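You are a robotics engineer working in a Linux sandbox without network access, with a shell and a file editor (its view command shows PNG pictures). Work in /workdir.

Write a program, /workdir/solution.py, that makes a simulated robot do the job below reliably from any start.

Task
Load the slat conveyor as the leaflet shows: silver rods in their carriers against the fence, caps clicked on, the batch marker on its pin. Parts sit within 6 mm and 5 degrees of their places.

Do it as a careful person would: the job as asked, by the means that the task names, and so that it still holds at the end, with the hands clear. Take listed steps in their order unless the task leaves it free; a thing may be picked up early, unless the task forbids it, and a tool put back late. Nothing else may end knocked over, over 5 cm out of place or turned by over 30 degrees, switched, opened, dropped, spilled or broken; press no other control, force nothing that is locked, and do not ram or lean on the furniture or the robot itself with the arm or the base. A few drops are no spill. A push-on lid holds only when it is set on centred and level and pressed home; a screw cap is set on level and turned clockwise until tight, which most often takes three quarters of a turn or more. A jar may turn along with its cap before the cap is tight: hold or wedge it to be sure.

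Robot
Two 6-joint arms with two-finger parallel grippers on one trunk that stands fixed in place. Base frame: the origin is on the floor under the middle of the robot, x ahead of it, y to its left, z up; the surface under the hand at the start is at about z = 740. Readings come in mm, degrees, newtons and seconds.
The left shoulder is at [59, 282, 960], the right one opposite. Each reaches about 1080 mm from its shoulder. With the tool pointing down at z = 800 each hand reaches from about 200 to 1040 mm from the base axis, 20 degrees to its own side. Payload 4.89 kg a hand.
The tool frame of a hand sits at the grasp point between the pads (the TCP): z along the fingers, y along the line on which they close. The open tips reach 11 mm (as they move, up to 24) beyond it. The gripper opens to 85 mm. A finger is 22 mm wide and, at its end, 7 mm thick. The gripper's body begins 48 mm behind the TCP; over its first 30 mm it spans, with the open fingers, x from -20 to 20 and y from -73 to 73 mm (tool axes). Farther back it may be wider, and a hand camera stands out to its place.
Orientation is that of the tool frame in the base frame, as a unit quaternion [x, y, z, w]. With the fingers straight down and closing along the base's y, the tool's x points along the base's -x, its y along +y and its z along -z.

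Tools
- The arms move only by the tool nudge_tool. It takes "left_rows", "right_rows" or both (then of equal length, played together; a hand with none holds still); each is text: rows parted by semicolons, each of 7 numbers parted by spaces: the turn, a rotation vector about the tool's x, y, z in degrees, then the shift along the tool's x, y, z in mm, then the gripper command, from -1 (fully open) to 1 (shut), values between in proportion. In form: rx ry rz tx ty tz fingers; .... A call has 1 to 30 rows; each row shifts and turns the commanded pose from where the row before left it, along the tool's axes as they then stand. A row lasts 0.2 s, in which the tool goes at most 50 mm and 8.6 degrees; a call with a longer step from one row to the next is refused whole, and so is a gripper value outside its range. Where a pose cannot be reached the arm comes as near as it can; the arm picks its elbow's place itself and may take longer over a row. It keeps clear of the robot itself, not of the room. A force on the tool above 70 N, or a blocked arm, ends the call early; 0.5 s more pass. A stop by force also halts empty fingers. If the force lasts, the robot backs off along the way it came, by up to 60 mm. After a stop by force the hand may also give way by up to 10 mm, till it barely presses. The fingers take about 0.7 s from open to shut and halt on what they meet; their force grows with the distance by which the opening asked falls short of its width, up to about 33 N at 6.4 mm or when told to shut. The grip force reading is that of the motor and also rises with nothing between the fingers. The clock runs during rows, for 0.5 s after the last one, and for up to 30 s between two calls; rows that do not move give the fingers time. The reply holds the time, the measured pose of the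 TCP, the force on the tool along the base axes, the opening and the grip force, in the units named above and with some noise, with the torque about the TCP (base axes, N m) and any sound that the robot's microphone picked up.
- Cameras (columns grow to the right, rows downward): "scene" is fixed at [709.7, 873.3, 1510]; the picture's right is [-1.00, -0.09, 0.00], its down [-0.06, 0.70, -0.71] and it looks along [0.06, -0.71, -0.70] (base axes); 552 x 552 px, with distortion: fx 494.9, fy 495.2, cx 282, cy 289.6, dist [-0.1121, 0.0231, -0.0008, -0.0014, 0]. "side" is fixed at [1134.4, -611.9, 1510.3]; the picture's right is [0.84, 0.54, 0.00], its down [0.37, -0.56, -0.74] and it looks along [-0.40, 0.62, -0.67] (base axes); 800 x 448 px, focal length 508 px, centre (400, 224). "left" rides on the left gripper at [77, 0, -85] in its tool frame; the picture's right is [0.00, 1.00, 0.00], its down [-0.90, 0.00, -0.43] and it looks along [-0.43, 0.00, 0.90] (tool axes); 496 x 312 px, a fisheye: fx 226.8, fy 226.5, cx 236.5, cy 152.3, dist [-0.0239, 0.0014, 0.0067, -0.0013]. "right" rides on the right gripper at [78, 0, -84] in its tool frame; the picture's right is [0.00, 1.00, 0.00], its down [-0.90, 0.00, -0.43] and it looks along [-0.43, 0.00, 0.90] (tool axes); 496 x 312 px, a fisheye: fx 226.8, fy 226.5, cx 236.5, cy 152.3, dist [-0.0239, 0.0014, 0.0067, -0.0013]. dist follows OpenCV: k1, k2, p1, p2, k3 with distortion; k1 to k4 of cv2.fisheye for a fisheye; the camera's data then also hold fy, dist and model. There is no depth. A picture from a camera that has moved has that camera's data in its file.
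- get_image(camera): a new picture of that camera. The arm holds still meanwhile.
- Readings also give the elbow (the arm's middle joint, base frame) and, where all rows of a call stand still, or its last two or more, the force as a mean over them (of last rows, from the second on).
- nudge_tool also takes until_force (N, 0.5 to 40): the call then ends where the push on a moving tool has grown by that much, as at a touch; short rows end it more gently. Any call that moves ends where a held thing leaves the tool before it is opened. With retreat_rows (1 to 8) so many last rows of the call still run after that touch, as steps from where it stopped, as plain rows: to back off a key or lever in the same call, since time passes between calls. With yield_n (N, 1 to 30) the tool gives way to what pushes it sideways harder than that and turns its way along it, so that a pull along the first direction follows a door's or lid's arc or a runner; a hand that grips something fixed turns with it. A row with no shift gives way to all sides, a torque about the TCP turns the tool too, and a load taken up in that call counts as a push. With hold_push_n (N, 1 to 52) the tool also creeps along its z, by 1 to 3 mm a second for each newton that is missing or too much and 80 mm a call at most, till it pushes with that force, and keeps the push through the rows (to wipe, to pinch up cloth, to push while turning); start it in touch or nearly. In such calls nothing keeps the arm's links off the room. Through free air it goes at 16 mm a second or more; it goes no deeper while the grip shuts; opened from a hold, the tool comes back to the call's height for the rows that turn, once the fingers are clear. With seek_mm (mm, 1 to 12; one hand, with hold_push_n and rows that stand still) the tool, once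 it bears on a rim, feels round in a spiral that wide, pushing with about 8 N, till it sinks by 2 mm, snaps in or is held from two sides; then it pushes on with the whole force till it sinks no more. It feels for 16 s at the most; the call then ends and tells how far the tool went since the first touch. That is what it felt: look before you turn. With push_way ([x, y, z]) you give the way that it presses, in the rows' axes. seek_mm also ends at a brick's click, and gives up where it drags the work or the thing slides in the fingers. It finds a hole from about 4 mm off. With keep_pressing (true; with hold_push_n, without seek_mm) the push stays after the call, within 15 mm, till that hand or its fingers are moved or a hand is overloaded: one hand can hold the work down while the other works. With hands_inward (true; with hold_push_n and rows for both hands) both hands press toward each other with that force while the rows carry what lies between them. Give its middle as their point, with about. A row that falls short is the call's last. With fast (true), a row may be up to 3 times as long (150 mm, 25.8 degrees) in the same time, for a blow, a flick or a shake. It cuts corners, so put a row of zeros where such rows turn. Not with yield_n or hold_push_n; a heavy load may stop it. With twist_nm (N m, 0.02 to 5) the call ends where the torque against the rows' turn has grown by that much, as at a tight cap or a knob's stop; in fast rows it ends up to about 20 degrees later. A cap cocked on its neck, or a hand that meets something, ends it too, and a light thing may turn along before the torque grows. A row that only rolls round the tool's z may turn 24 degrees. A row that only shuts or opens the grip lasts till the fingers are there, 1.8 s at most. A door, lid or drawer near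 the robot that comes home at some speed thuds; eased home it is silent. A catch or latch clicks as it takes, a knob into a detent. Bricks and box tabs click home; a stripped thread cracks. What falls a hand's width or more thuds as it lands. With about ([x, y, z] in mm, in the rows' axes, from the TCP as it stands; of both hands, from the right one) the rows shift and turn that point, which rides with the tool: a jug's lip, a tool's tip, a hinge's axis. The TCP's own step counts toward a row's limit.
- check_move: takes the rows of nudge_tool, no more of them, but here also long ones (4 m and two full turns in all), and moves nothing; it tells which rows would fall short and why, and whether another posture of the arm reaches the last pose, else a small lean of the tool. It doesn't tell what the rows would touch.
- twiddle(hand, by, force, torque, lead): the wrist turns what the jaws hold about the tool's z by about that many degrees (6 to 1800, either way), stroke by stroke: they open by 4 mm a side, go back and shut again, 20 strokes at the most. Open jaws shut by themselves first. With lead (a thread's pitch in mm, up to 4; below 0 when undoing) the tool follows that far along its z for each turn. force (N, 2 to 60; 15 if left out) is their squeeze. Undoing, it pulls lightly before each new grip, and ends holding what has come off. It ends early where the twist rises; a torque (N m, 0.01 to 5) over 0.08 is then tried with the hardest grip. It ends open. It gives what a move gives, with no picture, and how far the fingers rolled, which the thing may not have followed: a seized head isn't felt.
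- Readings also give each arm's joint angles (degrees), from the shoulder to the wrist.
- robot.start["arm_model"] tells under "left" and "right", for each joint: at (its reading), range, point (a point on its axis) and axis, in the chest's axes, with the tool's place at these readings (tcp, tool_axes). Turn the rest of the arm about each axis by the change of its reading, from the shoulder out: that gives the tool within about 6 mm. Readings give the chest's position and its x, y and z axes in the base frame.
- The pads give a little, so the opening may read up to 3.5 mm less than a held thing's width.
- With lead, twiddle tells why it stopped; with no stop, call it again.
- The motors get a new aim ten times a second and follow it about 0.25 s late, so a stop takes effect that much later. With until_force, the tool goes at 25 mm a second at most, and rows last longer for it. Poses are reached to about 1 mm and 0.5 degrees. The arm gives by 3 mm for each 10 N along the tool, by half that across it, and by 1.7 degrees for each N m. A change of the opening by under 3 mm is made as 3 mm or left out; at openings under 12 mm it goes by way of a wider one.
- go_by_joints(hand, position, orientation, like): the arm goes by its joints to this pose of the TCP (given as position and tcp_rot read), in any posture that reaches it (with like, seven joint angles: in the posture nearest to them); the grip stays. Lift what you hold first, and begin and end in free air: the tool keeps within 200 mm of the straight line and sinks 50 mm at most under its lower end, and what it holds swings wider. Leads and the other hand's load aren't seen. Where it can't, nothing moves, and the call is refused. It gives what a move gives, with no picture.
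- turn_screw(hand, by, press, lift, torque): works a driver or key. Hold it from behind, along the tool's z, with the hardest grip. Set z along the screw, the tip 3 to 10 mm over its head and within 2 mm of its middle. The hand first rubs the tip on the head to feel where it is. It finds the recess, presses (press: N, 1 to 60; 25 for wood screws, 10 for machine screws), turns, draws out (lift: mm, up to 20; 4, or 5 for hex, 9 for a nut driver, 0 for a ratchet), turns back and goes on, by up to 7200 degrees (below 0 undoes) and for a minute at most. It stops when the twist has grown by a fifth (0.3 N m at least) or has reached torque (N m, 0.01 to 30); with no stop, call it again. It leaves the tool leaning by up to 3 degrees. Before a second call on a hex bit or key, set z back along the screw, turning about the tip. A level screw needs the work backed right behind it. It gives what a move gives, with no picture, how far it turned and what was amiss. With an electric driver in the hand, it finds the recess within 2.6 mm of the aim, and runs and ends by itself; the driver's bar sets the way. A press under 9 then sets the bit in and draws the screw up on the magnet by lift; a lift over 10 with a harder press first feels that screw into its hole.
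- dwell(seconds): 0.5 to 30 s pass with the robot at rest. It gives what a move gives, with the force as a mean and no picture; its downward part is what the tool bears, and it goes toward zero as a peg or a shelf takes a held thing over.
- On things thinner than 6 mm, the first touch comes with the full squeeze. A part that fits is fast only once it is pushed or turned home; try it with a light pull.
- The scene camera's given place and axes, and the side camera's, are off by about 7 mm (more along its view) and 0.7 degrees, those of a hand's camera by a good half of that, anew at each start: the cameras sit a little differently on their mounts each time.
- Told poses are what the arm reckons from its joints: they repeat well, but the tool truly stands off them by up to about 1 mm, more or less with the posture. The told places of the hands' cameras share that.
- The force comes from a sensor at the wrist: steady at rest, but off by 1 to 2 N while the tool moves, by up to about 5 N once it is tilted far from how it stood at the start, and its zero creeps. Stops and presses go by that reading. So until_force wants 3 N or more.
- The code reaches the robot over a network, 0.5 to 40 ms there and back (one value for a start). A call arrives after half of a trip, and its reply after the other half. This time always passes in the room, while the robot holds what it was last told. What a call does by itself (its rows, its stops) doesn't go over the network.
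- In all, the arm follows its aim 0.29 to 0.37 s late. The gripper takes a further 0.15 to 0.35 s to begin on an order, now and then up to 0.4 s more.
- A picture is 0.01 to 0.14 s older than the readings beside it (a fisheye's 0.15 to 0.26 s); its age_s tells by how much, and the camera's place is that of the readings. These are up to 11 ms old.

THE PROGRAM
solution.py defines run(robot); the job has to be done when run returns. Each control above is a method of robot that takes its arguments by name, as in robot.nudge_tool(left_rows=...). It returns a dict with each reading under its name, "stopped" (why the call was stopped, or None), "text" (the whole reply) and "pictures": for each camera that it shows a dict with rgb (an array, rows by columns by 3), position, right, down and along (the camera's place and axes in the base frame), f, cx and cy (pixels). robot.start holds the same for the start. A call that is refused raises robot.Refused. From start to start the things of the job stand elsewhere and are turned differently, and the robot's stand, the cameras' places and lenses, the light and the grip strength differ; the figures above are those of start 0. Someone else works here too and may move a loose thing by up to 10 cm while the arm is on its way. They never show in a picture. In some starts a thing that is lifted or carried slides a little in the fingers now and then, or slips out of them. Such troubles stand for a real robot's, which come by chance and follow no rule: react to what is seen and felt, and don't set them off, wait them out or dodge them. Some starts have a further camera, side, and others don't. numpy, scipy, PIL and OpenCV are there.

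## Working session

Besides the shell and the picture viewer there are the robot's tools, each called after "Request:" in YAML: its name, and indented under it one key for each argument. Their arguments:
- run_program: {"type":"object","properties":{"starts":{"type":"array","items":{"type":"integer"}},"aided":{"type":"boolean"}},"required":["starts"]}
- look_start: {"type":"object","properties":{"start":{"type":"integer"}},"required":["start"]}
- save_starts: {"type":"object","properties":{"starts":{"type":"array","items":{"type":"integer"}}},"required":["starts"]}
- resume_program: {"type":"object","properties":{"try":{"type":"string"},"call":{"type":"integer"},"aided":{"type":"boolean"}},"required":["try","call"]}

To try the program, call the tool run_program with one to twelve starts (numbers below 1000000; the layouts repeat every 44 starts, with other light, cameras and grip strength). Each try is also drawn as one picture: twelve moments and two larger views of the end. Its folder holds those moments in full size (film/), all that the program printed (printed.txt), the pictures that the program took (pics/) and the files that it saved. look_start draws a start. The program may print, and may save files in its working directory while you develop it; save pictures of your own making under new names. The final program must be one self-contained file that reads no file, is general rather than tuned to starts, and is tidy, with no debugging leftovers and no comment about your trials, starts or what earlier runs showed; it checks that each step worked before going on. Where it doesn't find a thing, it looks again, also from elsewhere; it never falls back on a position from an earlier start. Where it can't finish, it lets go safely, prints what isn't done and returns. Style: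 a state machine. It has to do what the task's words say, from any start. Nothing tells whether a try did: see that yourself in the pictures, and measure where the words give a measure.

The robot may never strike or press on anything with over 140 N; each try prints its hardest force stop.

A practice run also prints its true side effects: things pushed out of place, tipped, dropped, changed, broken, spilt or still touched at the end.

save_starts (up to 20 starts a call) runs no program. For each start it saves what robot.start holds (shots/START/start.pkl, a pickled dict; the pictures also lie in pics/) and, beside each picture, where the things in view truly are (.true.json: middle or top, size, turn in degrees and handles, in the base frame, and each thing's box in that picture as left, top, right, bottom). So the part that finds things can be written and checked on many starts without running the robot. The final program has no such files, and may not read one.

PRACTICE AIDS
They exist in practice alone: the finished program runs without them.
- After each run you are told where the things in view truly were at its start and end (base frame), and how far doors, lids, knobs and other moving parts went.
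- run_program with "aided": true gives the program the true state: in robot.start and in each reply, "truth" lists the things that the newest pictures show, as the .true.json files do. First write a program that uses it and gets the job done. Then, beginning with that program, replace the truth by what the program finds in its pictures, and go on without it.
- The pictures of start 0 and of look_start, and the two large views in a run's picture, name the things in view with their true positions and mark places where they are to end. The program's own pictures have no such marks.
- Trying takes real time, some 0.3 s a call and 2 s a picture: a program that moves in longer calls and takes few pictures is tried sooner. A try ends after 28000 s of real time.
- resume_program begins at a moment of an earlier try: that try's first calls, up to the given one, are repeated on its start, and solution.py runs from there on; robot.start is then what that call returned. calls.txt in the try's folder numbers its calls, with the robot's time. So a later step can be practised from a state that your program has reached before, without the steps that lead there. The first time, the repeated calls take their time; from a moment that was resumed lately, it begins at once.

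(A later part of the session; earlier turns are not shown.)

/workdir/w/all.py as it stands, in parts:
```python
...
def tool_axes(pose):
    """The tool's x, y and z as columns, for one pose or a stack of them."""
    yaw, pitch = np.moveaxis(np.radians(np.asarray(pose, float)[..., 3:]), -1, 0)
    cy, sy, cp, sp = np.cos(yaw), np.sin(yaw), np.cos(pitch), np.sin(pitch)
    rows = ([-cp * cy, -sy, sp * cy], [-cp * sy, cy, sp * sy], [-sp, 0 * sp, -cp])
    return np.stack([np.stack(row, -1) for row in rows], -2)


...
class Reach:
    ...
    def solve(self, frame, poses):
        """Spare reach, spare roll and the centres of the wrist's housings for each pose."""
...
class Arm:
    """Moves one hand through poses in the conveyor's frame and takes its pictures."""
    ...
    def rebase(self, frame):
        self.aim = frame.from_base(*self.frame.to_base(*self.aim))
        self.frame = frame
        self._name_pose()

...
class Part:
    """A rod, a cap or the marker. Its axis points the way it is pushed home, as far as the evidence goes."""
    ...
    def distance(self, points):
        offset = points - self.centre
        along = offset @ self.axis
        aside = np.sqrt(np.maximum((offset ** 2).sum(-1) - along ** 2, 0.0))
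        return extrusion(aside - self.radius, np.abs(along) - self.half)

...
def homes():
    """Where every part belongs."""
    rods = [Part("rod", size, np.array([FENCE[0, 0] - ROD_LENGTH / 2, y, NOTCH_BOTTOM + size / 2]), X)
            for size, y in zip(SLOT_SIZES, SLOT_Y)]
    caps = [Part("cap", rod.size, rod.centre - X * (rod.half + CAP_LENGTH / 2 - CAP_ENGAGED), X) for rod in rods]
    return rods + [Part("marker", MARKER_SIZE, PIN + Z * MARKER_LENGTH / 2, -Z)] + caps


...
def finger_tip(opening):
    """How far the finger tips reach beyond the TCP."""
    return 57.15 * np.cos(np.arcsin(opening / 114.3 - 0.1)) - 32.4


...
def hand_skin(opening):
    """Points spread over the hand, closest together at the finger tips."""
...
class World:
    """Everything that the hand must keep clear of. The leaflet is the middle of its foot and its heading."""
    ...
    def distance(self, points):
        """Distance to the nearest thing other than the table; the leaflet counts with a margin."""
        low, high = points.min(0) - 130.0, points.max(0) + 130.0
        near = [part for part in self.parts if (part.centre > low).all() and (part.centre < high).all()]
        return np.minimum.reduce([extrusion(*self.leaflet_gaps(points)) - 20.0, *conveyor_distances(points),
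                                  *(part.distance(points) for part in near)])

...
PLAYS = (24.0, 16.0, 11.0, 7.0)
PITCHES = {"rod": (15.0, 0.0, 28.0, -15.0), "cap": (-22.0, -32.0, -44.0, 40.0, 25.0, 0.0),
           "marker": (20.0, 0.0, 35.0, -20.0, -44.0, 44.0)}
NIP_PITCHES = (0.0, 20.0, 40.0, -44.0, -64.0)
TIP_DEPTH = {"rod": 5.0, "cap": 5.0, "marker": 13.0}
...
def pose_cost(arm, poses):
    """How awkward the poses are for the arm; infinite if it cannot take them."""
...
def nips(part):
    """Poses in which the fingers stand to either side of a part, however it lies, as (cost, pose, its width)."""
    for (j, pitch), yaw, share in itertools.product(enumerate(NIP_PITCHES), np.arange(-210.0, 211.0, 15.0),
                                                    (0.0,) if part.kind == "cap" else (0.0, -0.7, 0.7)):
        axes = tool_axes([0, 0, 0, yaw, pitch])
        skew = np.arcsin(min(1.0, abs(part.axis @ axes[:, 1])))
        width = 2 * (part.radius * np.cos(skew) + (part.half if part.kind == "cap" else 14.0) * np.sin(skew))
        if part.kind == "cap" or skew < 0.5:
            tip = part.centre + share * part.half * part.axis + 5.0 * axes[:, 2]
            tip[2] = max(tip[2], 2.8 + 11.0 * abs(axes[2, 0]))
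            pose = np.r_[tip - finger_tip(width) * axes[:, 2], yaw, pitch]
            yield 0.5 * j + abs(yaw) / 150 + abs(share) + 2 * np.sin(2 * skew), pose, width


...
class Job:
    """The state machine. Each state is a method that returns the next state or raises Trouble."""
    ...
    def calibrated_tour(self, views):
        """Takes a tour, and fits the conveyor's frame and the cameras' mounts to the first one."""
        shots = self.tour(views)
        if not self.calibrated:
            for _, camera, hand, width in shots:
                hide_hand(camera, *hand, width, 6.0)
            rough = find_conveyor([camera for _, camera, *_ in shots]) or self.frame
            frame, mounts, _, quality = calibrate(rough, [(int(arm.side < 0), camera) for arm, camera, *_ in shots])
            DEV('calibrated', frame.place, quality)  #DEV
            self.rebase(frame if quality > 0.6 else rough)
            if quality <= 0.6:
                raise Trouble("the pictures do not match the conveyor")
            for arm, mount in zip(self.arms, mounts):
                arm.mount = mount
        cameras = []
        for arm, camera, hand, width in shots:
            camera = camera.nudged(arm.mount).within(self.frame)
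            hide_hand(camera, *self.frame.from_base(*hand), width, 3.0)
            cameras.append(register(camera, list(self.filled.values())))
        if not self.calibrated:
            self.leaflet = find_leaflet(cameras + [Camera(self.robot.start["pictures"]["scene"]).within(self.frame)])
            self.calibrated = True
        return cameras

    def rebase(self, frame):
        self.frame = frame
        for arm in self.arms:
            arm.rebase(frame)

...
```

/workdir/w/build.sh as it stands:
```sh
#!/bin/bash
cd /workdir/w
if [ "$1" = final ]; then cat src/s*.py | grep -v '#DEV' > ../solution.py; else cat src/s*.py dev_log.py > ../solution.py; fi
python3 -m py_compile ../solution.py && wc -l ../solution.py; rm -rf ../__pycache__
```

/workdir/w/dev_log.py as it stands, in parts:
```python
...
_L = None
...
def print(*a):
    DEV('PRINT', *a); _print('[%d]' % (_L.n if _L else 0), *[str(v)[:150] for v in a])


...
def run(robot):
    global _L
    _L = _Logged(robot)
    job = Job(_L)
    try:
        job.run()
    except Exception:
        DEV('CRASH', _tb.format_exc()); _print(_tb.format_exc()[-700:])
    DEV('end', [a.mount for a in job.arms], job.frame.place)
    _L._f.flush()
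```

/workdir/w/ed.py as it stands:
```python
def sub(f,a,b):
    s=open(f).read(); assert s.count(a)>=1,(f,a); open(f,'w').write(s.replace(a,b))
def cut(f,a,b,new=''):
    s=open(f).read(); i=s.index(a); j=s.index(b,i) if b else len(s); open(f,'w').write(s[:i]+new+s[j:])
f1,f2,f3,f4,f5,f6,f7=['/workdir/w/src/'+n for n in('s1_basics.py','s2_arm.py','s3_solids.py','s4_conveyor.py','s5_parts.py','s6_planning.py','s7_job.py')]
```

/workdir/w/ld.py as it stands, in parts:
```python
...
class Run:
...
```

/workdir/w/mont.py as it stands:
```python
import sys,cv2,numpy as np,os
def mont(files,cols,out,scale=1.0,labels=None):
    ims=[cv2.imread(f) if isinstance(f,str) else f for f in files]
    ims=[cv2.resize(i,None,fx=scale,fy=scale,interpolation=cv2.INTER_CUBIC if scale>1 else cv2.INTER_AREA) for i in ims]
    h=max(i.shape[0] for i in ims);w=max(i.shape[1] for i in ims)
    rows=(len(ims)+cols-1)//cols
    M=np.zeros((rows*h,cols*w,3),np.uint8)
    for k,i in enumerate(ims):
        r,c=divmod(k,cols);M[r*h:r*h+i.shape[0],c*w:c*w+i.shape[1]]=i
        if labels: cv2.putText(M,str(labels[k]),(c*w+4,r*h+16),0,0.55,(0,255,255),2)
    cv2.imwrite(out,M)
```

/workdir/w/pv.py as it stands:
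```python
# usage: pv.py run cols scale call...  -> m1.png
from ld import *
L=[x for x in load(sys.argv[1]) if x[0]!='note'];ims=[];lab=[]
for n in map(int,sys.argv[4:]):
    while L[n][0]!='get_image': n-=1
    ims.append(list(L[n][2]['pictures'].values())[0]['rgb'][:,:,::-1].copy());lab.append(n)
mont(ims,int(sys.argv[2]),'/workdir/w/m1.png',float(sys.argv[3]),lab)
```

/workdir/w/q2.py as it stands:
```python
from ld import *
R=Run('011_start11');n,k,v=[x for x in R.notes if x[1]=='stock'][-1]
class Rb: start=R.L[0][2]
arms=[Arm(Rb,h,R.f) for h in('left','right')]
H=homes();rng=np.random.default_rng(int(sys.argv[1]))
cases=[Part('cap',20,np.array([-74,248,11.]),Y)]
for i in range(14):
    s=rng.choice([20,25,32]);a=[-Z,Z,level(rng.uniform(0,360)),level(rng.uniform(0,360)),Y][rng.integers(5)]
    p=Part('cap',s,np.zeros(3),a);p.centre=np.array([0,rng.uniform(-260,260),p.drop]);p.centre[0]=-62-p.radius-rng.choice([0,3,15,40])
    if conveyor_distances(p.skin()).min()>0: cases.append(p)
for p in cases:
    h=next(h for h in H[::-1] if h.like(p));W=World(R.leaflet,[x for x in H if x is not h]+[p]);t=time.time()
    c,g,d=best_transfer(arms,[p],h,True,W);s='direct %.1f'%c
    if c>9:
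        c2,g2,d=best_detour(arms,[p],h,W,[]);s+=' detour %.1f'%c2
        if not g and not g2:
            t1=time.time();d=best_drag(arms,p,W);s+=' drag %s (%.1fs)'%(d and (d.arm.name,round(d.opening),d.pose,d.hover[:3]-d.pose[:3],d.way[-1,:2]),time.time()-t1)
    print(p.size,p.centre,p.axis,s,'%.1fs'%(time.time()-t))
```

```bash
cd /workdir/w; cat > q3.py <<'EOF'
from ld import *
R=Run('011_start11')
class Rb: start=R.L[0][2]
arms=[Arm(Rb,h,R.f) for h in('left','right')]
H=homes()
for p in (Part('cap',20,np.array([-76,-216,11.]),Y),Part('cap',20,np.array([-73,-50,11.]),Y)):
  W=World(R.leaflet,H[:-1])
  for yaw,pitch in((-180,-44),(-180,-54),(-180,-64),(-180,-70),(0,40),(0,46)):
   for depth in (5,0,-4):
    axes=tool_axes([0,0,0,yaw,pitch]);tip=p.centre+depth*axes[:,2];tip[2]=max(tip[2],2.8+11*abs(axes[2,0]))
    pose=np.r_[tip-finger_tip(18)*axes[:,2],yaw,pitch];sk=hand_skin(26);pts=pose[:3]+sk@axes.T;d=W.distance(pts)
    print(p.centre,yaw,pitch,depth,'%.1f'%d.min(),sk[d.argmin()],pts[d.argmin()],'low %.1f'%pts[:,2].min(),'%.1f'%pose_cost(arms[0],pose[None]),arms[0].reach.solve(R.f,pose)[2][0,:,2])
EOF
python3 q3.py
```

```text
[ -76. -216.   11.] -180 -44 5 -0.3 [ 20. -66. -70.] [-123.89 -150.     92.42] low 3.1 1.0 [202.25 139.06 139.06]
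[ -76. -216.   11.] -180 -44 0 3.2 [ 20. -66. -70.] [-127.37 -150.     92.98] low 3.6 1.0 [202.81 139.67 139.67]
[ -76. -216.   11.] -180 -44 -4 1.1 [ 22.   -14.   -60.33] [-121.99 -202.     90.3 ] low 6.5 1.0 [205.69 142.6  142.6 ]
[ -76. -216.   11.] -180 -54 5 4.5 [11.   13.   24.28] [ -65.79 -229.     20.82] low 3.0 1.0 [168.43  93.07  93.07]
[ -76. -216.   11.] -180 -54 0 8.5 [11.   13.   24.28] [ -69.84 -229.     20.82] low 3.0 1.0 [168.43  93.13  93.13]
[ -76. -216.   11.] -180 -54 -4 11.8 [11.   13.   24.28] [ -73.07 -229.     22.47] low 4.7 1.0 [170.08  94.84  94.84]
[ -76. -216.   11.] -180 -64 5 5.7 [11.   13.   24.28] [ -67.02 -229.     22.74] low 3.0 inf [129.58  43.55  43.55]
[ -76. -216.   11.] -180 -64 0 10.2 [11.   13.   24.28] [ -71.51 -229.     22.74] low 3.0 inf [129.58  43.6   43.6 ]
[ -76. -216.   11.] -180 -64 -4 12.8 [11.   13.   24.28] [ -75.11 -229.     22.8 ] low 3.0 inf [129.64  43.71  43.71]
[ -76. -216.   11.] -180 -70 5 6.6 [11.   13.   24.28] [ -67.89 -229.     23.6 ] low -1.1 inf [104.34  12.96  12.96]
[ -76. -216.   11.] -180 -70 0 11.0 [11.   13.   24.28] [ -72.59 -229.     23.6 ] low -1.1 inf [104.34  13.    13.  ]
[ -76. -216.   11.] -180 -70 -4 12.7 [11.   13.   24.28] [ -76.35 -229.     23.6 ] low -1.1 inf [104.34  13.04  13.04]
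[ -76. -216.   11.] 0 40 5 -3.9 [-20.  66. -70.] [-118.31 -150.     95.24] low 3.1 1.0 [214.13 156.1  156.1 ]
[ -76. -216.   11.] 0 40 0 -2.7 [-20.  66. -70.] [-121.52 -150.     96.37] low 4.2 1.0 [215.26 157.28 157.28]
[ -76. -216.   11.] 0 40 -4 -1.9 [-22.    14.   -60.33] [-116.35 -202.     93.31] low 7.3 1.0 [218.33 160.39 160.39]
[ -76. -216.   11.] 0 46 5 2.4 [-20.  66. -70.] [-126.6  -150.     90.85] low 3.1 1.0 [195.94 130.22 130.22]
[ -76. -216.   11.] 0 46 0 4.4 [-42.  14. -82.] [-123.55 -202.    115.3 ] low 3.3 1.0 [196.23 130.57 130.57]
[ -76. -216.   11.] 0 46 -4 4.1 [-22.    14.   -60.33] [-124.73 -202.     88.64] low 6.1 1.0 [199.01 133.4  133.4 ]
[-73. -50.  11.] -180 -44 5 -2.9 [ 22.    42.   -72.67] [-121.31  -92.     95.73] low 3.1 0.0 [202.25 135.22 135.22]
[-73. -50.  11.] -180 -44 0 -1.0 [ 38.  38. -85.] [-121.84  -88.    116.28] low 3.6 0.0 [202.81 135.81 135.81]
[-73. -50.  11.] -180 -44 -4 0.9 [ 22.    42.   -60.33] [-118.99  -92.     90.3 ] low 6.5 0.0 [205.69 138.7  138.7 ]
[-73. -50.  11.] -180 -54 5 2.8 [11.   13.   24.28] [-62.79 -63.    20.82] low 3.0 0.0 [168.43  89.64  89.64]
[-73. -50.  11.] -180 -54 0 6.8 [11.   13.   24.28] [-66.84 -63.    20.82] low 3.0 0.0 [168.43  89.67  89.67]
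[-73. -50.  11.] -180 -54 -4 10.1 [11.   13.   24.28] [-70.07 -63.    22.47] low 4.7 0.0 [170.08  91.34  91.34]
[-73. -50.  11.] -180 -64 5 4.0 [11.   13.   24.28] [-64.02 -63.    22.74] low 3.0 inf [129.58  41.13  41.13]
[-73. -50.  11.] -180 -64 0 8.5 [11.   13.   24.28] [-68.51 -63.    22.74] low 3.0 inf [129.58  41.15  41.15]
[-73. -50.  11.] -180 -64 -4 12.1 [11.   13.   24.28] [-72.11 -63.    22.8 ] low 3.0 inf [129.64  41.24  41.24]
[-73. -50.  11.] -180 -70 5 4.9 [11.   13.   24.28] [-64.89 -63.    23.6 ] low -1.1 inf [104.34  11.32  11.32]
[-73. -50.  11.] -180 -70 0 9.6 [11.   13.   24.28] [-69.59 -63.    23.6 ] low -1.1 inf [104.34  11.34  11.34]
[-73. -50.  11.] -180 -70 -4 13.3 [11.   13.   24.28] [-73.35 -63.    23.6 ] low -1.1 inf [104.34  11.35  11.35]
[-73. -50.  11.] 0 40 5 -6.3 [-22.   -42.   -72.67] [-115.49  -92.     98.57] low 3.1 0.0 [214.13 152.3  152.3 ]
[-73. -50.  11.] 0 40 0 -5.7 [-20.  20. -70.] [-118.52  -30.     96.37] low 4.2 0.0 [215.26 153.45 153.45]
[-73. -50.  11.] 0 40 -4 -3.1 [-20.  20. -70.] [-121.09  -30.     99.43] low 7.3 0.0 [218.33 156.53 156.53]
[-73. -50.  11.] 0 46 5 -2.3 [-38. -38. -85.] [-121.89  -88.    114.22] low 3.1 0.0 [195.94 126.41 126.41]
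[-73. -50.  11.] 0 46 0 1.3 [-38. -38. -85.] [-125.48  -88.    114.51] low 3.3 0.0 [196.23 126.73 126.73]
[-73. -50.  11.] 0 46 -4 2.5 [-22.   -42.   -60.33] [-121.73  -92.     88.64] low 6.1 0.0 [199.01 129.53 129.53]
```

```bash
cd /workdir/w; cat > e.py <<'EOF'
from ed import *
sub(f6,'NIP_PITCHES = (0.0, 20.0, 40.0, -44.0, -64.0)','NIP_PITCHES = (0.0, 20.0, 44.0, -44.0, -54.0)')
sub(f6,'40.0, 25.0, 0.0),','40.0, 25.0, 0.0, -54.0),')
sub(f6,'''    for (j, pitch), yaw, share in itertools.product(enumerate(NIP_PITCHES), np.arange(-210.0, 211.0, 15.0),
                                                    (0.0,) if part.kind == "cap" else (0.0, -0.7, 0.7)):
''','''    shares = (0.0,) if part.kind == "cap" else (0.0, -0.7, 0.7)
    for (j, pitch), yaw, share, depth in itertools.product(enumerate(NIP_PITCHES), np.arange(-210.0, 211.0, 15.0),
                                                           shares, (5.0, 0.0)):
''')
sub(f6,'+ 5.0 * axes[:, 2]','+ depth * axes[:, 2]')
sub(f6,'+ 2 * np.sin(2 * skew), pose','+ 2 * np.sin(2 * skew) - depth / 3, pose')
sub(f6,'tip[2] = max(tip[2], 2.8 + 11.0 * abs(axes[2, 0]))','tip[2] = max(tip[2], 2.8 + 11.0 * abs(axes[2, 0]) + 7.0 * (depth == 0))')
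EOF
python3 e.py; python3 q2.py 0 | cut -c1-200;python3 q2.py 1 | cut -c1-200
```

```text
20 [-74. 248.  11.] [0. 1. 0.] direct inf detour inf drag ('left', 34, array([-91.13, 248.  ,  35.18,   0.  ,  44.  ]), array([-48.63,   0.  ,  50.35]), array([-132.13,  300.  ])) (1.4s) 5.4s
32 [ -79.   -251.41   17.  ] [0.97 0.25 0.  ] direct 3.1 0.1s
32 [-94.    22.68  17.  ] [0. 1. 0.] direct inf detour inf drag ('left', 34, array([-107.65,   22.68,   31.14,    0.  ,   44.  ]), array([-48.63,   0.  ,  50.35]), array([-203.65,   25.  ])) (0.7s) 7.
20 [-113.     21.56    9.  ] [-0. -0. -1.] direct 3.2 0.7s
20 [ -73.   -195.37    9.  ] [0. 0. 1.] direct inf detour inf drag ('right', 38, array([ -92.83, -195.37,   33.1 ,  180.  ,  -54.  ]), array([-56.63,   0.  ,  41.14]), array([-209.83, -200.  ])) (3.2s
32 [-82.   258.55  17.  ] [-0.75 -0.66  0.  ] direct inf detour inf drag ('left', 44, array([-87.67, 261.83,  35.  , -30.  ,  20.  ]), array([-20.73,  11.97,  65.78]), array([-145.67,  303.28])) (0.7s
32 [-94.    97.99  17.  ] [0. 1. 0.] direct inf detour inf drag ('left', 34, array([-107.65,   97.99,   31.14,    0.  ,   44.  ]), array([-48.63,   0.  ,  50.35]), array([-203.65,  100.  ])) (0.6s) 6.
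25 [-90.5  -98.67  13.5 ] [0. 1. 0.] direct inf detour inf drag ('left', 34, array([-104.15,  -98.67,   28.18,    0.  ,   44.  ]), array([-48.63,   0.  ,  50.35]), array([-203.65, -100.  ])) (0.6s) 6.
25 [-90.5  -73.95  13.5 ] [ 0.77 -0.64  0.  ] direct inf detour inf drag ('left', 48, array([-103.55,  -73.95,   27.56,    0.  ,   44.  ]), array([-48.63,   0.  ,  50.35]), array([-203.05,  -75.  ])) 
25 [-78.5  -56.36  13.5 ] [-0.44  0.9   0.  ] direct inf detour inf drag ('left', 44, array([ -93.99,  -56.36,   25.89, -180.  ,  -54.  ]), array([-56.63,  -0.  ,  41.14]), array([-205.49,  -50.  ])) 
20 [ -76.   -216.31   11.  ] [0. 1. 0.] direct inf detour inf drag ('right', 34, array([ -91.9 , -216.31,   26.19,  180.  ,  -54.  ]), array([-56.63,   0.  ,  41.14]), array([-205.9, -225. ])) (1.6s) 
32 [-119.   -229.54   17.  ] [0.07 1.   0.  ] direct 3.8 0.1s
20 [ -73.   -212.81   11.  ] [0. 1. 0.] direct inf detour inf drag ('right', 34, array([ -92.95, -212.81,   33.19,  180.  ,  -54.  ]), array([-56.63,   0.  ,  41.14]), array([-209.95, -225.  ])) (2.6s
20 [-74. 248.  11.] [0. 1. 0.] direct inf detour inf drag ('left', 34, array([-91.13, 248.  ,  35.18,   0.  ,  44.  ]), array([-48.63,   0.  ,  50.35]), array([-132.13,  300.  ])) (1.4s) 5.3s
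25 [-75.5 233.3  13.5] [ 0.95 -0.31  0.  ] direct inf detour inf drag ('left', 47, array([-88.62, 233.3 ,  27.62,   0.  ,  44.  ]), array([ 0.,  0., 70.]), array([-153.12,  300.  ])) (1.1s) 4.2s
20 [-76.    25.79   9.  ] [0. 0. 1.] direct inf detour 6.4 2.4s
20 [-76.   -88.54   9.  ] [-0. -0. -1.] direct 5.1 0.9s
32 [-79.   -50.38  17.  ] [0. 1. 0.] direct inf detour inf drag ('left', 34, array([ -94.9 ,  -50.38,   28.55, -180.  ,  -54.  ]), array([-56.63,  -0.  ,  41.14]), array([-205.9,  -50. ])) (2.1s) 8.7s
32 [ -82.   -114.19    9.  ] [0. 0. 1.] direct inf detour 5.6 2.5s
25 [-90.5   21.44   9.  ] [-0. -0. -1.] direct 4.4 0.8s
32 [-82.     8.36   9.  ] [0. 0. 1.] direct inf detour 5.3 2.4s
20 [-88.   216.99   9.  ] [0. 0. 1.] direct inf detour 3.1 1.1s
25 [ -78.5  -227.58    9.  ] [-0. -0. -1.] direct 4.8 0.8s
25 [-115.5   187.87    9.  ] [-0. -0. -1.] direct 1.3 0.3s
32 [-79.    75.77  17.  ] [0. 1. 0.] direct inf detour inf drag ('right', 34, array([-94.9 ,  75.77,  28.55, 180.  , -54.  ]), array([-56.63,   0.  ,  41.14]), array([-205.9,   75. ])) (2.3s) 8.2s
```

```bash
cd /workdir/w; cat > e.py <<'EOF'
from ed import *
sub('dev_log.py','''    job = Job(_L)
''','''    job = Job(_L)
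    if robot.start['time'] > 5:
        job.tries = dict.fromkeys(job.homes, 1); job.clicked = set(job.homes[8:])
''')
EOF
python3 e.py; ./build.sh; tail -3 ../runs/011_start11/calls.txt | cut -c1-200; grep -n "stock\|PRINT" ../runs/011_start11/dev.txt | cut -c1-110
```

```text
1964 ../solution.py
510 899.7 s nudge_tool
511 899.7 s get_image
512 912.4 s nudge_tool
4:28 t47 stock [909.1 100.2 740.1  -0.1] [104.4 -82.4  21. ] [25 mm rod@[-128.  -334.2   12.5]^[0.99, 0.11, 0.
14:40 t89 PRINT carry: a move ended early (stopped in row 23 (left hand): the held thing left the tool; the co
18:70 t140 stock [909.1 100.2 740.1  -0.1] [104.4 -82.4  21. ] [25 mm rod@[-154.4  379.4   12.5]^[0.99, 0.13, 
214:330 t582 PRINT grasp: a move ended early (stopped in row 9 (left hand): the held thing left the tool; the 
228:359 t630 stock [909.1 100.2 740.1  -0.1] [104.4 -82.4  21. ] [red cap@[-264.6 -275.4    9. ]^[0.0, 0.0, -1
315:511 t900 stock [909.1 100.2 740.1  -0.1] [104.4 -82.4  21. ] [red cap@[-73.9 248.2  11. ]^[-0.08, 1.0, 0.0
318:512 t912 PRINT Not done: the red cap 406 mm along from the pin is not home.
```

Request:
resume_program:
  try: "011_start11"
  call: 512
  aided: true

```text
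start 11: the program ran to its end; ended at 2384 s after 847 calls; force stops 0; side effects: none; picture: runs/014_start11/film.png
truly, at the start (base frame, mm): medium silver rod middle [780.0, -235.0, 752.0], turned -84.0 degrees; thin silver rod middle [784.0, 556.0, 750.0], turned -92.0 degrees; thick silver rod middle [704.0, 410.0, 756.0], turned 95.0 degrees; thin silver rod middle [782.0, -149.0, 750.0], turned 68.0 degrees; medium silver rod middle [753.0, 480.0, 752.0], turned -83.0 degrees; thick silver rod middle [823.0, -355.0, 756.0], turned 92.0 degrees; thin silver rod middle [756.0, 317.0, 750.0], turned -90.0 degrees; batch marker middle [963.0, 423.0, 771.0], turned -30.0 degrees; blue rod cap middle [805.0, 138.0, 749.0], turned 119.0 degrees; red rod cap middle [718.0, -26.0, 749.0], turned 87.0 degrees; yellow rod cap middle [635.0, -89.0, 749.0], turned 14.0 degrees; red rod cap middle [716.0, 239.0, 749.0], turned 149.0 degrees; blue rod cap middle [772.0, 28.0, 749.0], turned -1.0 degrees; yellow rod cap middle [661.0, 124.0, 749.0], turned -55.0 degrees; red rod cap middle [782.0, -25.0, 749.0], turned 71.0 degrees
truly, at the end (base frame, mm): medium silver rod middle [876.0, 12.0, 843.0], turned -90.0 degrees; thin silver rod middle [876.0, 187.0, 841.0], turned -90.0 degrees; thick silver rod middle [876.0, 129.0, 847.0], turned -90.0 degrees; thin silver rod middle [875.0, -103.0, 841.0], turned -90.0 degrees; medium silver rod middle [876.0, 245.0, 843.0], turned -90.0 degrees; thick silver rod middle [875.0, -45.0, 847.0], turned -90.0 degrees; thin silver rod middle [875.0, 70.0, 841.0], turned -90.0 degrees; batch marker middle [908.0, 303.0, 846.0], turned 0.0 degrees; blue rod cap middle [793.0, 245.0, 843.0], turned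 -90.0 degrees; red rod cap middle [793.0, 186.0, 841.0], turned -90.0 degrees; yellow rod cap middle [792.0, -45.0, 847.0], turned 90.0 degrees; red rod cap middle [834.0, 348.0, 751.0], turned 7.0 degrees; blue rod cap middle [793.0, 12.0, 843.0], turned 90.0 degrees; yellow rod cap middle [793.0, 129.0, 847.0], turned -90.0 degrees; red rod cap middle [792.0, 71.0, 841.0], turned 90.0 degrees
survey: the pictures do not match the conveyor
[117] survey: the pictures do not match the conveyor
[145] survey: the pictures do not match the conveyor
[173] survey: the pictures do not match the conveyor
[201] survey: the pictures do not match the conveyor
[229] survey: the pictures do not match the conveyor
[257] survey: the pictures do not match the conveyor
[285] survey: the pictures do not match the conveyor
[313] survey: the pictures do not match the conveyor
[341] survey: the pictures do not match the conveyor
[369] survey: the pictures do not match the conveyor
[397] survey: the pictures do not match the conveyor
[425] survey: the pictures do not match the conveyor
[453] survey: the pictures do not match the conveyor
[481] survey: the pictures do not match the conveyor
[509] survey: the pictures do not match the conveyor
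[537] survey: the pictures do not match the conveyor
[565] survey: the pictures do not match the conveyor
[593] survey: the pictures do not match the conveyor
[621] survey: the pictures do not match the conveyor
[649] survey: the pictures do not match the conveyor
[677] survey: the pictures do not match the conveyor
[705] survey: the pictures do not match the conveyor
[733] survey: the pictures do not match the conveyor
[761] survey: the pictures do not match the conveyor
[789] survey: the pictures do not match the conveyor
[817] survey: the pictures do not match the conveyor
[845] survey: the pictures do not match the conveyor
[847] Not done: the 25 mm rod 58 mm along from the pin is not home.
[847] Not done: the 20 mm rod 116 mm along from the pin is not home.
[847] Not done: the 32 mm rod 174 mm along from the pin is not home.
[847] Not done: the 20 mm rod 232 mm along from the pin is not home.
[847] Not done: the 25 mm rod 290 mm along from the pin is not home.
[847] Not done: the 32 mm rod 348 mm along from the pin is not home.
[847] Not done: the 20 mm rod 406 mm along from the pin is not home.
[847] Not done: the marker 0 mm along from the pin is not home.
[847] Not done: the blue cap 58 mm along from the pin is not home.
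[847] Not done: the red cap 116 mm along from the pin is not home.
[847] Not done: the yellow cap 174 mm along from the pin is not home.
[847] Not done: the red cap 232 mm along from the pin is not home.
[847] Not done: the blue cap 290 mm along from the pin is not home.
[847] Not done: the yellow cap 348 mm along from the pin is not home.
[847] Not done: the red cap 406 mm along from the pin is not home.
```

```bash
cd /workdir/w; grep -h calibrated ../runs/014_start11/dev.txt | head -3; grep -h calibrated ../runs/01[0-3]*/dev.txt | awk '{print $NF}' | sort | tr '\n' ' '
```

```text
33 t966 calibrated [909.1 100.1 739.9  -0.1] 0.48
61 t1014 calibrated [909.2 100.  739.9  -0.1] 0.48
89 t1063 calibrated [909.1 100.  739.7  -0.1] 0.48
0.84 0.84 0.85 0.85 0.85 0.86 0.86 0.86 0.86 0.86 0.86 0.86 0.87 0.87 0.87 0.87 0.87 0.87 0.88 0.88 0.88 0.88 0.88 0.89 0.89 0.89 0.90 
```

```bash
cd /workdir/w; cat > e.py <<'EOF'
from ed import *
sub(f7,'''            self.rebase(frame if quality > 0.6 else rough)
            if quality <= 0.6:
''','''            matched = quality > (0.45 if self.troubles else 0.6)
            self.rebase(frame if matched else rough)
            if not matched:
''')
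sub('dev_log.py',"job.clicked = set(job.homes[8:])","job.clicked = set(job.homes[8:]); job.troubles = 1")
EOF
python3 e.py; ./build.sh
```

```text
1965 ../solution.py
```

Request:
resume_program:
  try: "011_start11"
  call: 512
  aided: true

```text
start 11: the program ran to its end; ended at 965 s after 33 calls; force stops 0; side effects: none; picture: runs/015_start11/film.png
truly, at the start (base frame, mm): medium silver rod middle [780.0, -235.0, 752.0], turned -84.0 degrees; thin silver rod middle [784.0, 556.0, 750.0], turned -92.0 degrees; thick silver rod middle [704.0, 410.0, 756.0], turned 95.0 degrees; thin silver rod middle [782.0, -149.0, 750.0], turned 68.0 degrees; medium silver rod middle [753.0, 480.0, 752.0], turned -83.0 degrees; thick silver rod middle [823.0, -355.0, 756.0], turned 92.0 degrees; thin silver rod middle [756.0, 317.0, 750.0], turned -90.0 degrees; batch marker middle [963.0, 423.0, 771.0], turned -30.0 degrees; blue rod cap middle [805.0, 138.0, 749.0], turned 119.0 degrees; red rod cap middle [718.0, -26.0, 749.0], turned 87.0 degrees; yellow rod cap middle [635.0, -89.0, 749.0], turned 14.0 degrees; red rod cap middle [716.0, 239.0, 749.0], turned 149.0 degrees; blue rod cap middle [772.0, 28.0, 749.0], turned -1.0 degrees; yellow rod cap middle [661.0, 124.0, 749.0], turned -55.0 degrees; red rod cap middle [782.0, -25.0, 749.0], turned 71.0 degrees
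truly, at the end (base frame, mm): medium silver rod middle [876.0, 12.0, 843.0], turned -90.0 degrees; thin silver rod middle [876.0, 187.0, 841.0], turned -90.0 degrees; thick silver rod middle [876.0, 129.0, 847.0], turned -90.0 degrees; thin silver rod middle [875.0, -103.0, 841.0], turned -90.0 degrees; medium silver rod middle [876.0, 245.0, 843.0], turned -90.0 degrees; thick silver rod middle [875.0, -45.0, 847.0], turned -90.0 degrees; thin silver rod middle [875.0, 70.0, 841.0], turned -90.0 degrees; batch marker middle [908.0, 303.0, 846.0], turned 0.0 degrees; blue rod cap middle [793.0, 245.0, 843.0], turned -90.0 degrees; red rod cap middle [793.0, 186.0, 841.0], turned -90.0 degrees; yellow rod cap middle [792.0, -45.0, 847.0], turned 90.0 degrees; red rod cap middle [834.0, 348.0, 751.0], turned 7.0 degrees; blue rod cap middle [793.0, 12.0, 843.0], turned 90.0 degrees; yellow rod cap middle [793.0, 129.0, 847.0], turned -90.0 degrees; red rod cap middle [792.0, 71.0, 841.0], turned 90.0 degrees; leaflet middle [1124.0, 54.0, 873.0], turned -73.0 degrees
Traceback (most recent call last):
  File "solution.py", line 1961, in run
    job.run()
    ~~~~~~~^^
  File "solution.py", line 1450, in run
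    state = handlers[state]()
  File "solution.py", line 1601, in survey
    cameras = self.calibrated_tour(VIEWS)
  File "solution.py", line 1539, in calibrated_tour
    self.leaflet = find_leaflet(cameras + [Camera(self.robot.start["pictures"]["scene"]).within(self.frame)])
                                                  ~~~~~~~~~~~~~~~~~~~~~~~~~~~~^^^^^^^^^
KeyError: 'scene'
```

```bash
cd /workdir/w; cat > e.py <<'EOF'
from ed import *
sub('dev_log.py',"    job = Job(_L)\n","    if robot.start['time'] > 5:\n        _L.start = dict(robot.start, pictures=robot.get_image(camera='scene')['pictures'])\n    job = Job(_L)\n")
EOF
python3 e.py; ./build.sh
```

```text
1967 ../solution.py
```

Request:
resume_program:
  try: "011_start11"
  call: 512
  aided: true

```text
start 11: the program ran to its end; ended at 1142 s after 113 calls; force stops 0; side effects: none; picture: runs/016_start11/film.png
truly, at the start (base frame, mm): medium silver rod middle [780.0, -235.0, 752.0], turned -84.0 degrees; thin silver rod middle [784.0, 556.0, 750.0], turned -92.0 degrees; thick silver rod middle [704.0, 410.0, 756.0], turned 95.0 degrees; thin silver rod middle [782.0, -149.0, 750.0], turned 68.0 degrees; medium silver rod middle [753.0, 480.0, 752.0], turned -83.0 degrees; thick silver rod middle [823.0, -355.0, 756.0], turned 92.0 degrees; thin silver rod middle [756.0, 317.0, 750.0], turned -90.0 degrees; batch marker middle [963.0, 423.0, 771.0], turned -30.0 degrees; blue rod cap middle [805.0, 138.0, 749.0], turned 119.0 degrees; red rod cap middle [718.0, -26.0, 749.0], turned 87.0 degrees; yellow rod cap middle [635.0, -89.0, 749.0], turned 14.0 degrees; red rod cap middle [716.0, 239.0, 749.0], turned 149.0 degrees; blue rod cap middle [772.0, 28.0, 749.0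], turned -1.0 degrees; yellow rod cap middle [661.0, 124.0, 749.0], turned -55.0 degrees; red rod cap middle [782.0, -25.0, 749.0], turned 71.0 degrees
truly, at the end (base frame, mm): medium silver rod middle [876.0, 12.0, 843.0], turned -90.0 degrees; thin silver rod middle [876.0, 187.0, 841.0], turned -90.0 degrees; thick silver rod middle [876.0, 129.0, 847.0], turned -90.0 degrees; thin silver rod middle [875.0, -103.0, 841.0], turned -90.0 degrees; medium silver rod middle [876.0, 245.0, 843.0], turned -90.0 degrees; thick silver rod middle [875.0, -45.0, 847.0], turned -90.0 degrees; thin silver rod middle [875.0, 70.0, 841.0], turned -90.0 degrees; batch marker middle [908.0, 303.0, 846.0], turned 0.0 degrees; blue rod cap middle [793.0, 245.0, 843.0], turned -90.0 degrees; red rod cap middle [793.0, 186.0, 841.0], turned -90.0 degrees; yellow rod cap middle [792.0, -45.0, 847.0], turned 90.0 degrees; red rod cap middle [792.0, -102.0, 841.0], turned 90.0 degrees; blue rod cap middle [793.0, 12.0, 843.0], turned 90.0 degrees; yellow rod cap middle [793.0, 129.0, 847.0], turned -90.0 degrees; red rod cap middle [792.0, 71.0, 841.0], turned 90.0 degrees
```

```bash
cd /workdir/w; grep -v " home \| state " ../runs/016_start11/dev.txt | cut -c1-230; python3 pv.py 016_start11 2 1.0 72 78 94 113
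```

```text
28 t958 calibrated [909.2 100.3 740.1  -0.1] 0.48
28 t958 stock [909.2 100.3 740.1  -0.1] [106.8 -82.4  21.5] [red cap@[-73.7 248.4  11. ]^[0.13, -0.99, -0.0]] [yellow cap@[-115.8 -145.2  106.5]^[1.0, 0.0, 0.0], 32 mm rod@[ -31.7 -145.   107.3]^[1.0, 0.0, 0.0], blue cap@[-115.4  
28 t958 drag left 36.78 [-139.4  248.4   85.5    0.    44. ] [-90.8 248.4  35.1   0.   44. ] [-132.1  300.    35.1    0.    44. ]
64 t1040 stock [909.2 100.3 740.1  -0.1] [106.8 -82.4  21.5] [red cap@[-117.6  300.6   11. ]^[0.02, 1.0, 0.0]] [yellow cap@[-116.1 -145.2  107.1]^[1.0, 0.0, 0.0], 32 mm rod@[ -31.7 -145.   107.3]^[1.0, 0.0, 0.0], blue cap@[-115.4 
64 t1040 plan 14 left red cap@[-117.6  300.6   11. ]^[0.02, 1.0, 0.0] [-117.6  300.6   30.5   88.7    0. ] 46.00 drop(red cap@[-115.2 -203.   101.3]^[1.0, 0.0, 0.0] y0 True)
68 t1058 inspect red cap@[-117.6  300.6   11. ]^[0.02, 1.0, 0.0] fit(red cap@[-118.8  300.2   11. ]^[0.0, 1.0, 0.0] q1.00 n46)
71 t1062 inspect red cap@[-118.8  300.2   11. ]^[0.0, 1.0, 0.0] fit(red cap@[-118.8  300.7   11. ]^[-0.0, 1.0, 0.0] q1.00 n46)
73 t1066 width red cap 22.10 [-0.1 -0.1 -0.4]
76 t1074 hold red cap@[-153.4 -203.4   99.7]^[1.0, 0.0, 0.0] fit(red cap@[-153.4 -203.4   99.7]^[1.0, 0.0, 0.0] q0.00 n12)
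79 t1080 heard snap
79 t1080 threaded red cap [0. 0. 0.] 0.28 [-0.7  0.7 -0.3]
79 t1080 cap pushed [-0.3  0.   0.   0.   0. ] [-0.7  0.7 -0.3] [snap]
111 t1132 stock [909.2 100.3 740.1  -0.1] [106.8 -82.4  21.5] [] [red cap@[-115.9 -202.1  101.5]^[1.0, 0.0, 0.0], 20 mm rod@[ -31.7 -203.   101.3]^[1.0, 0.0, 0.0], yellow cap@[-116.1 -145.2  107.1]^[1.0, 0.0, 0.0], 32 mm rod@[ -31
112 t1142 end [[ 3.6  2.9 -2.5 -0.1 -0.1  0.1], [ 2.7 -4.1  0.5 -0.6  0.1  0.1]] [909.2 100.3 740.1  -0.1]Traceback (most recent call last):
  File "/workdir/w/pv.py", line 5, in <module>
    while L[n][0]!='get_image': n-=1
          ~^^^
IndexError: list index out of range
```

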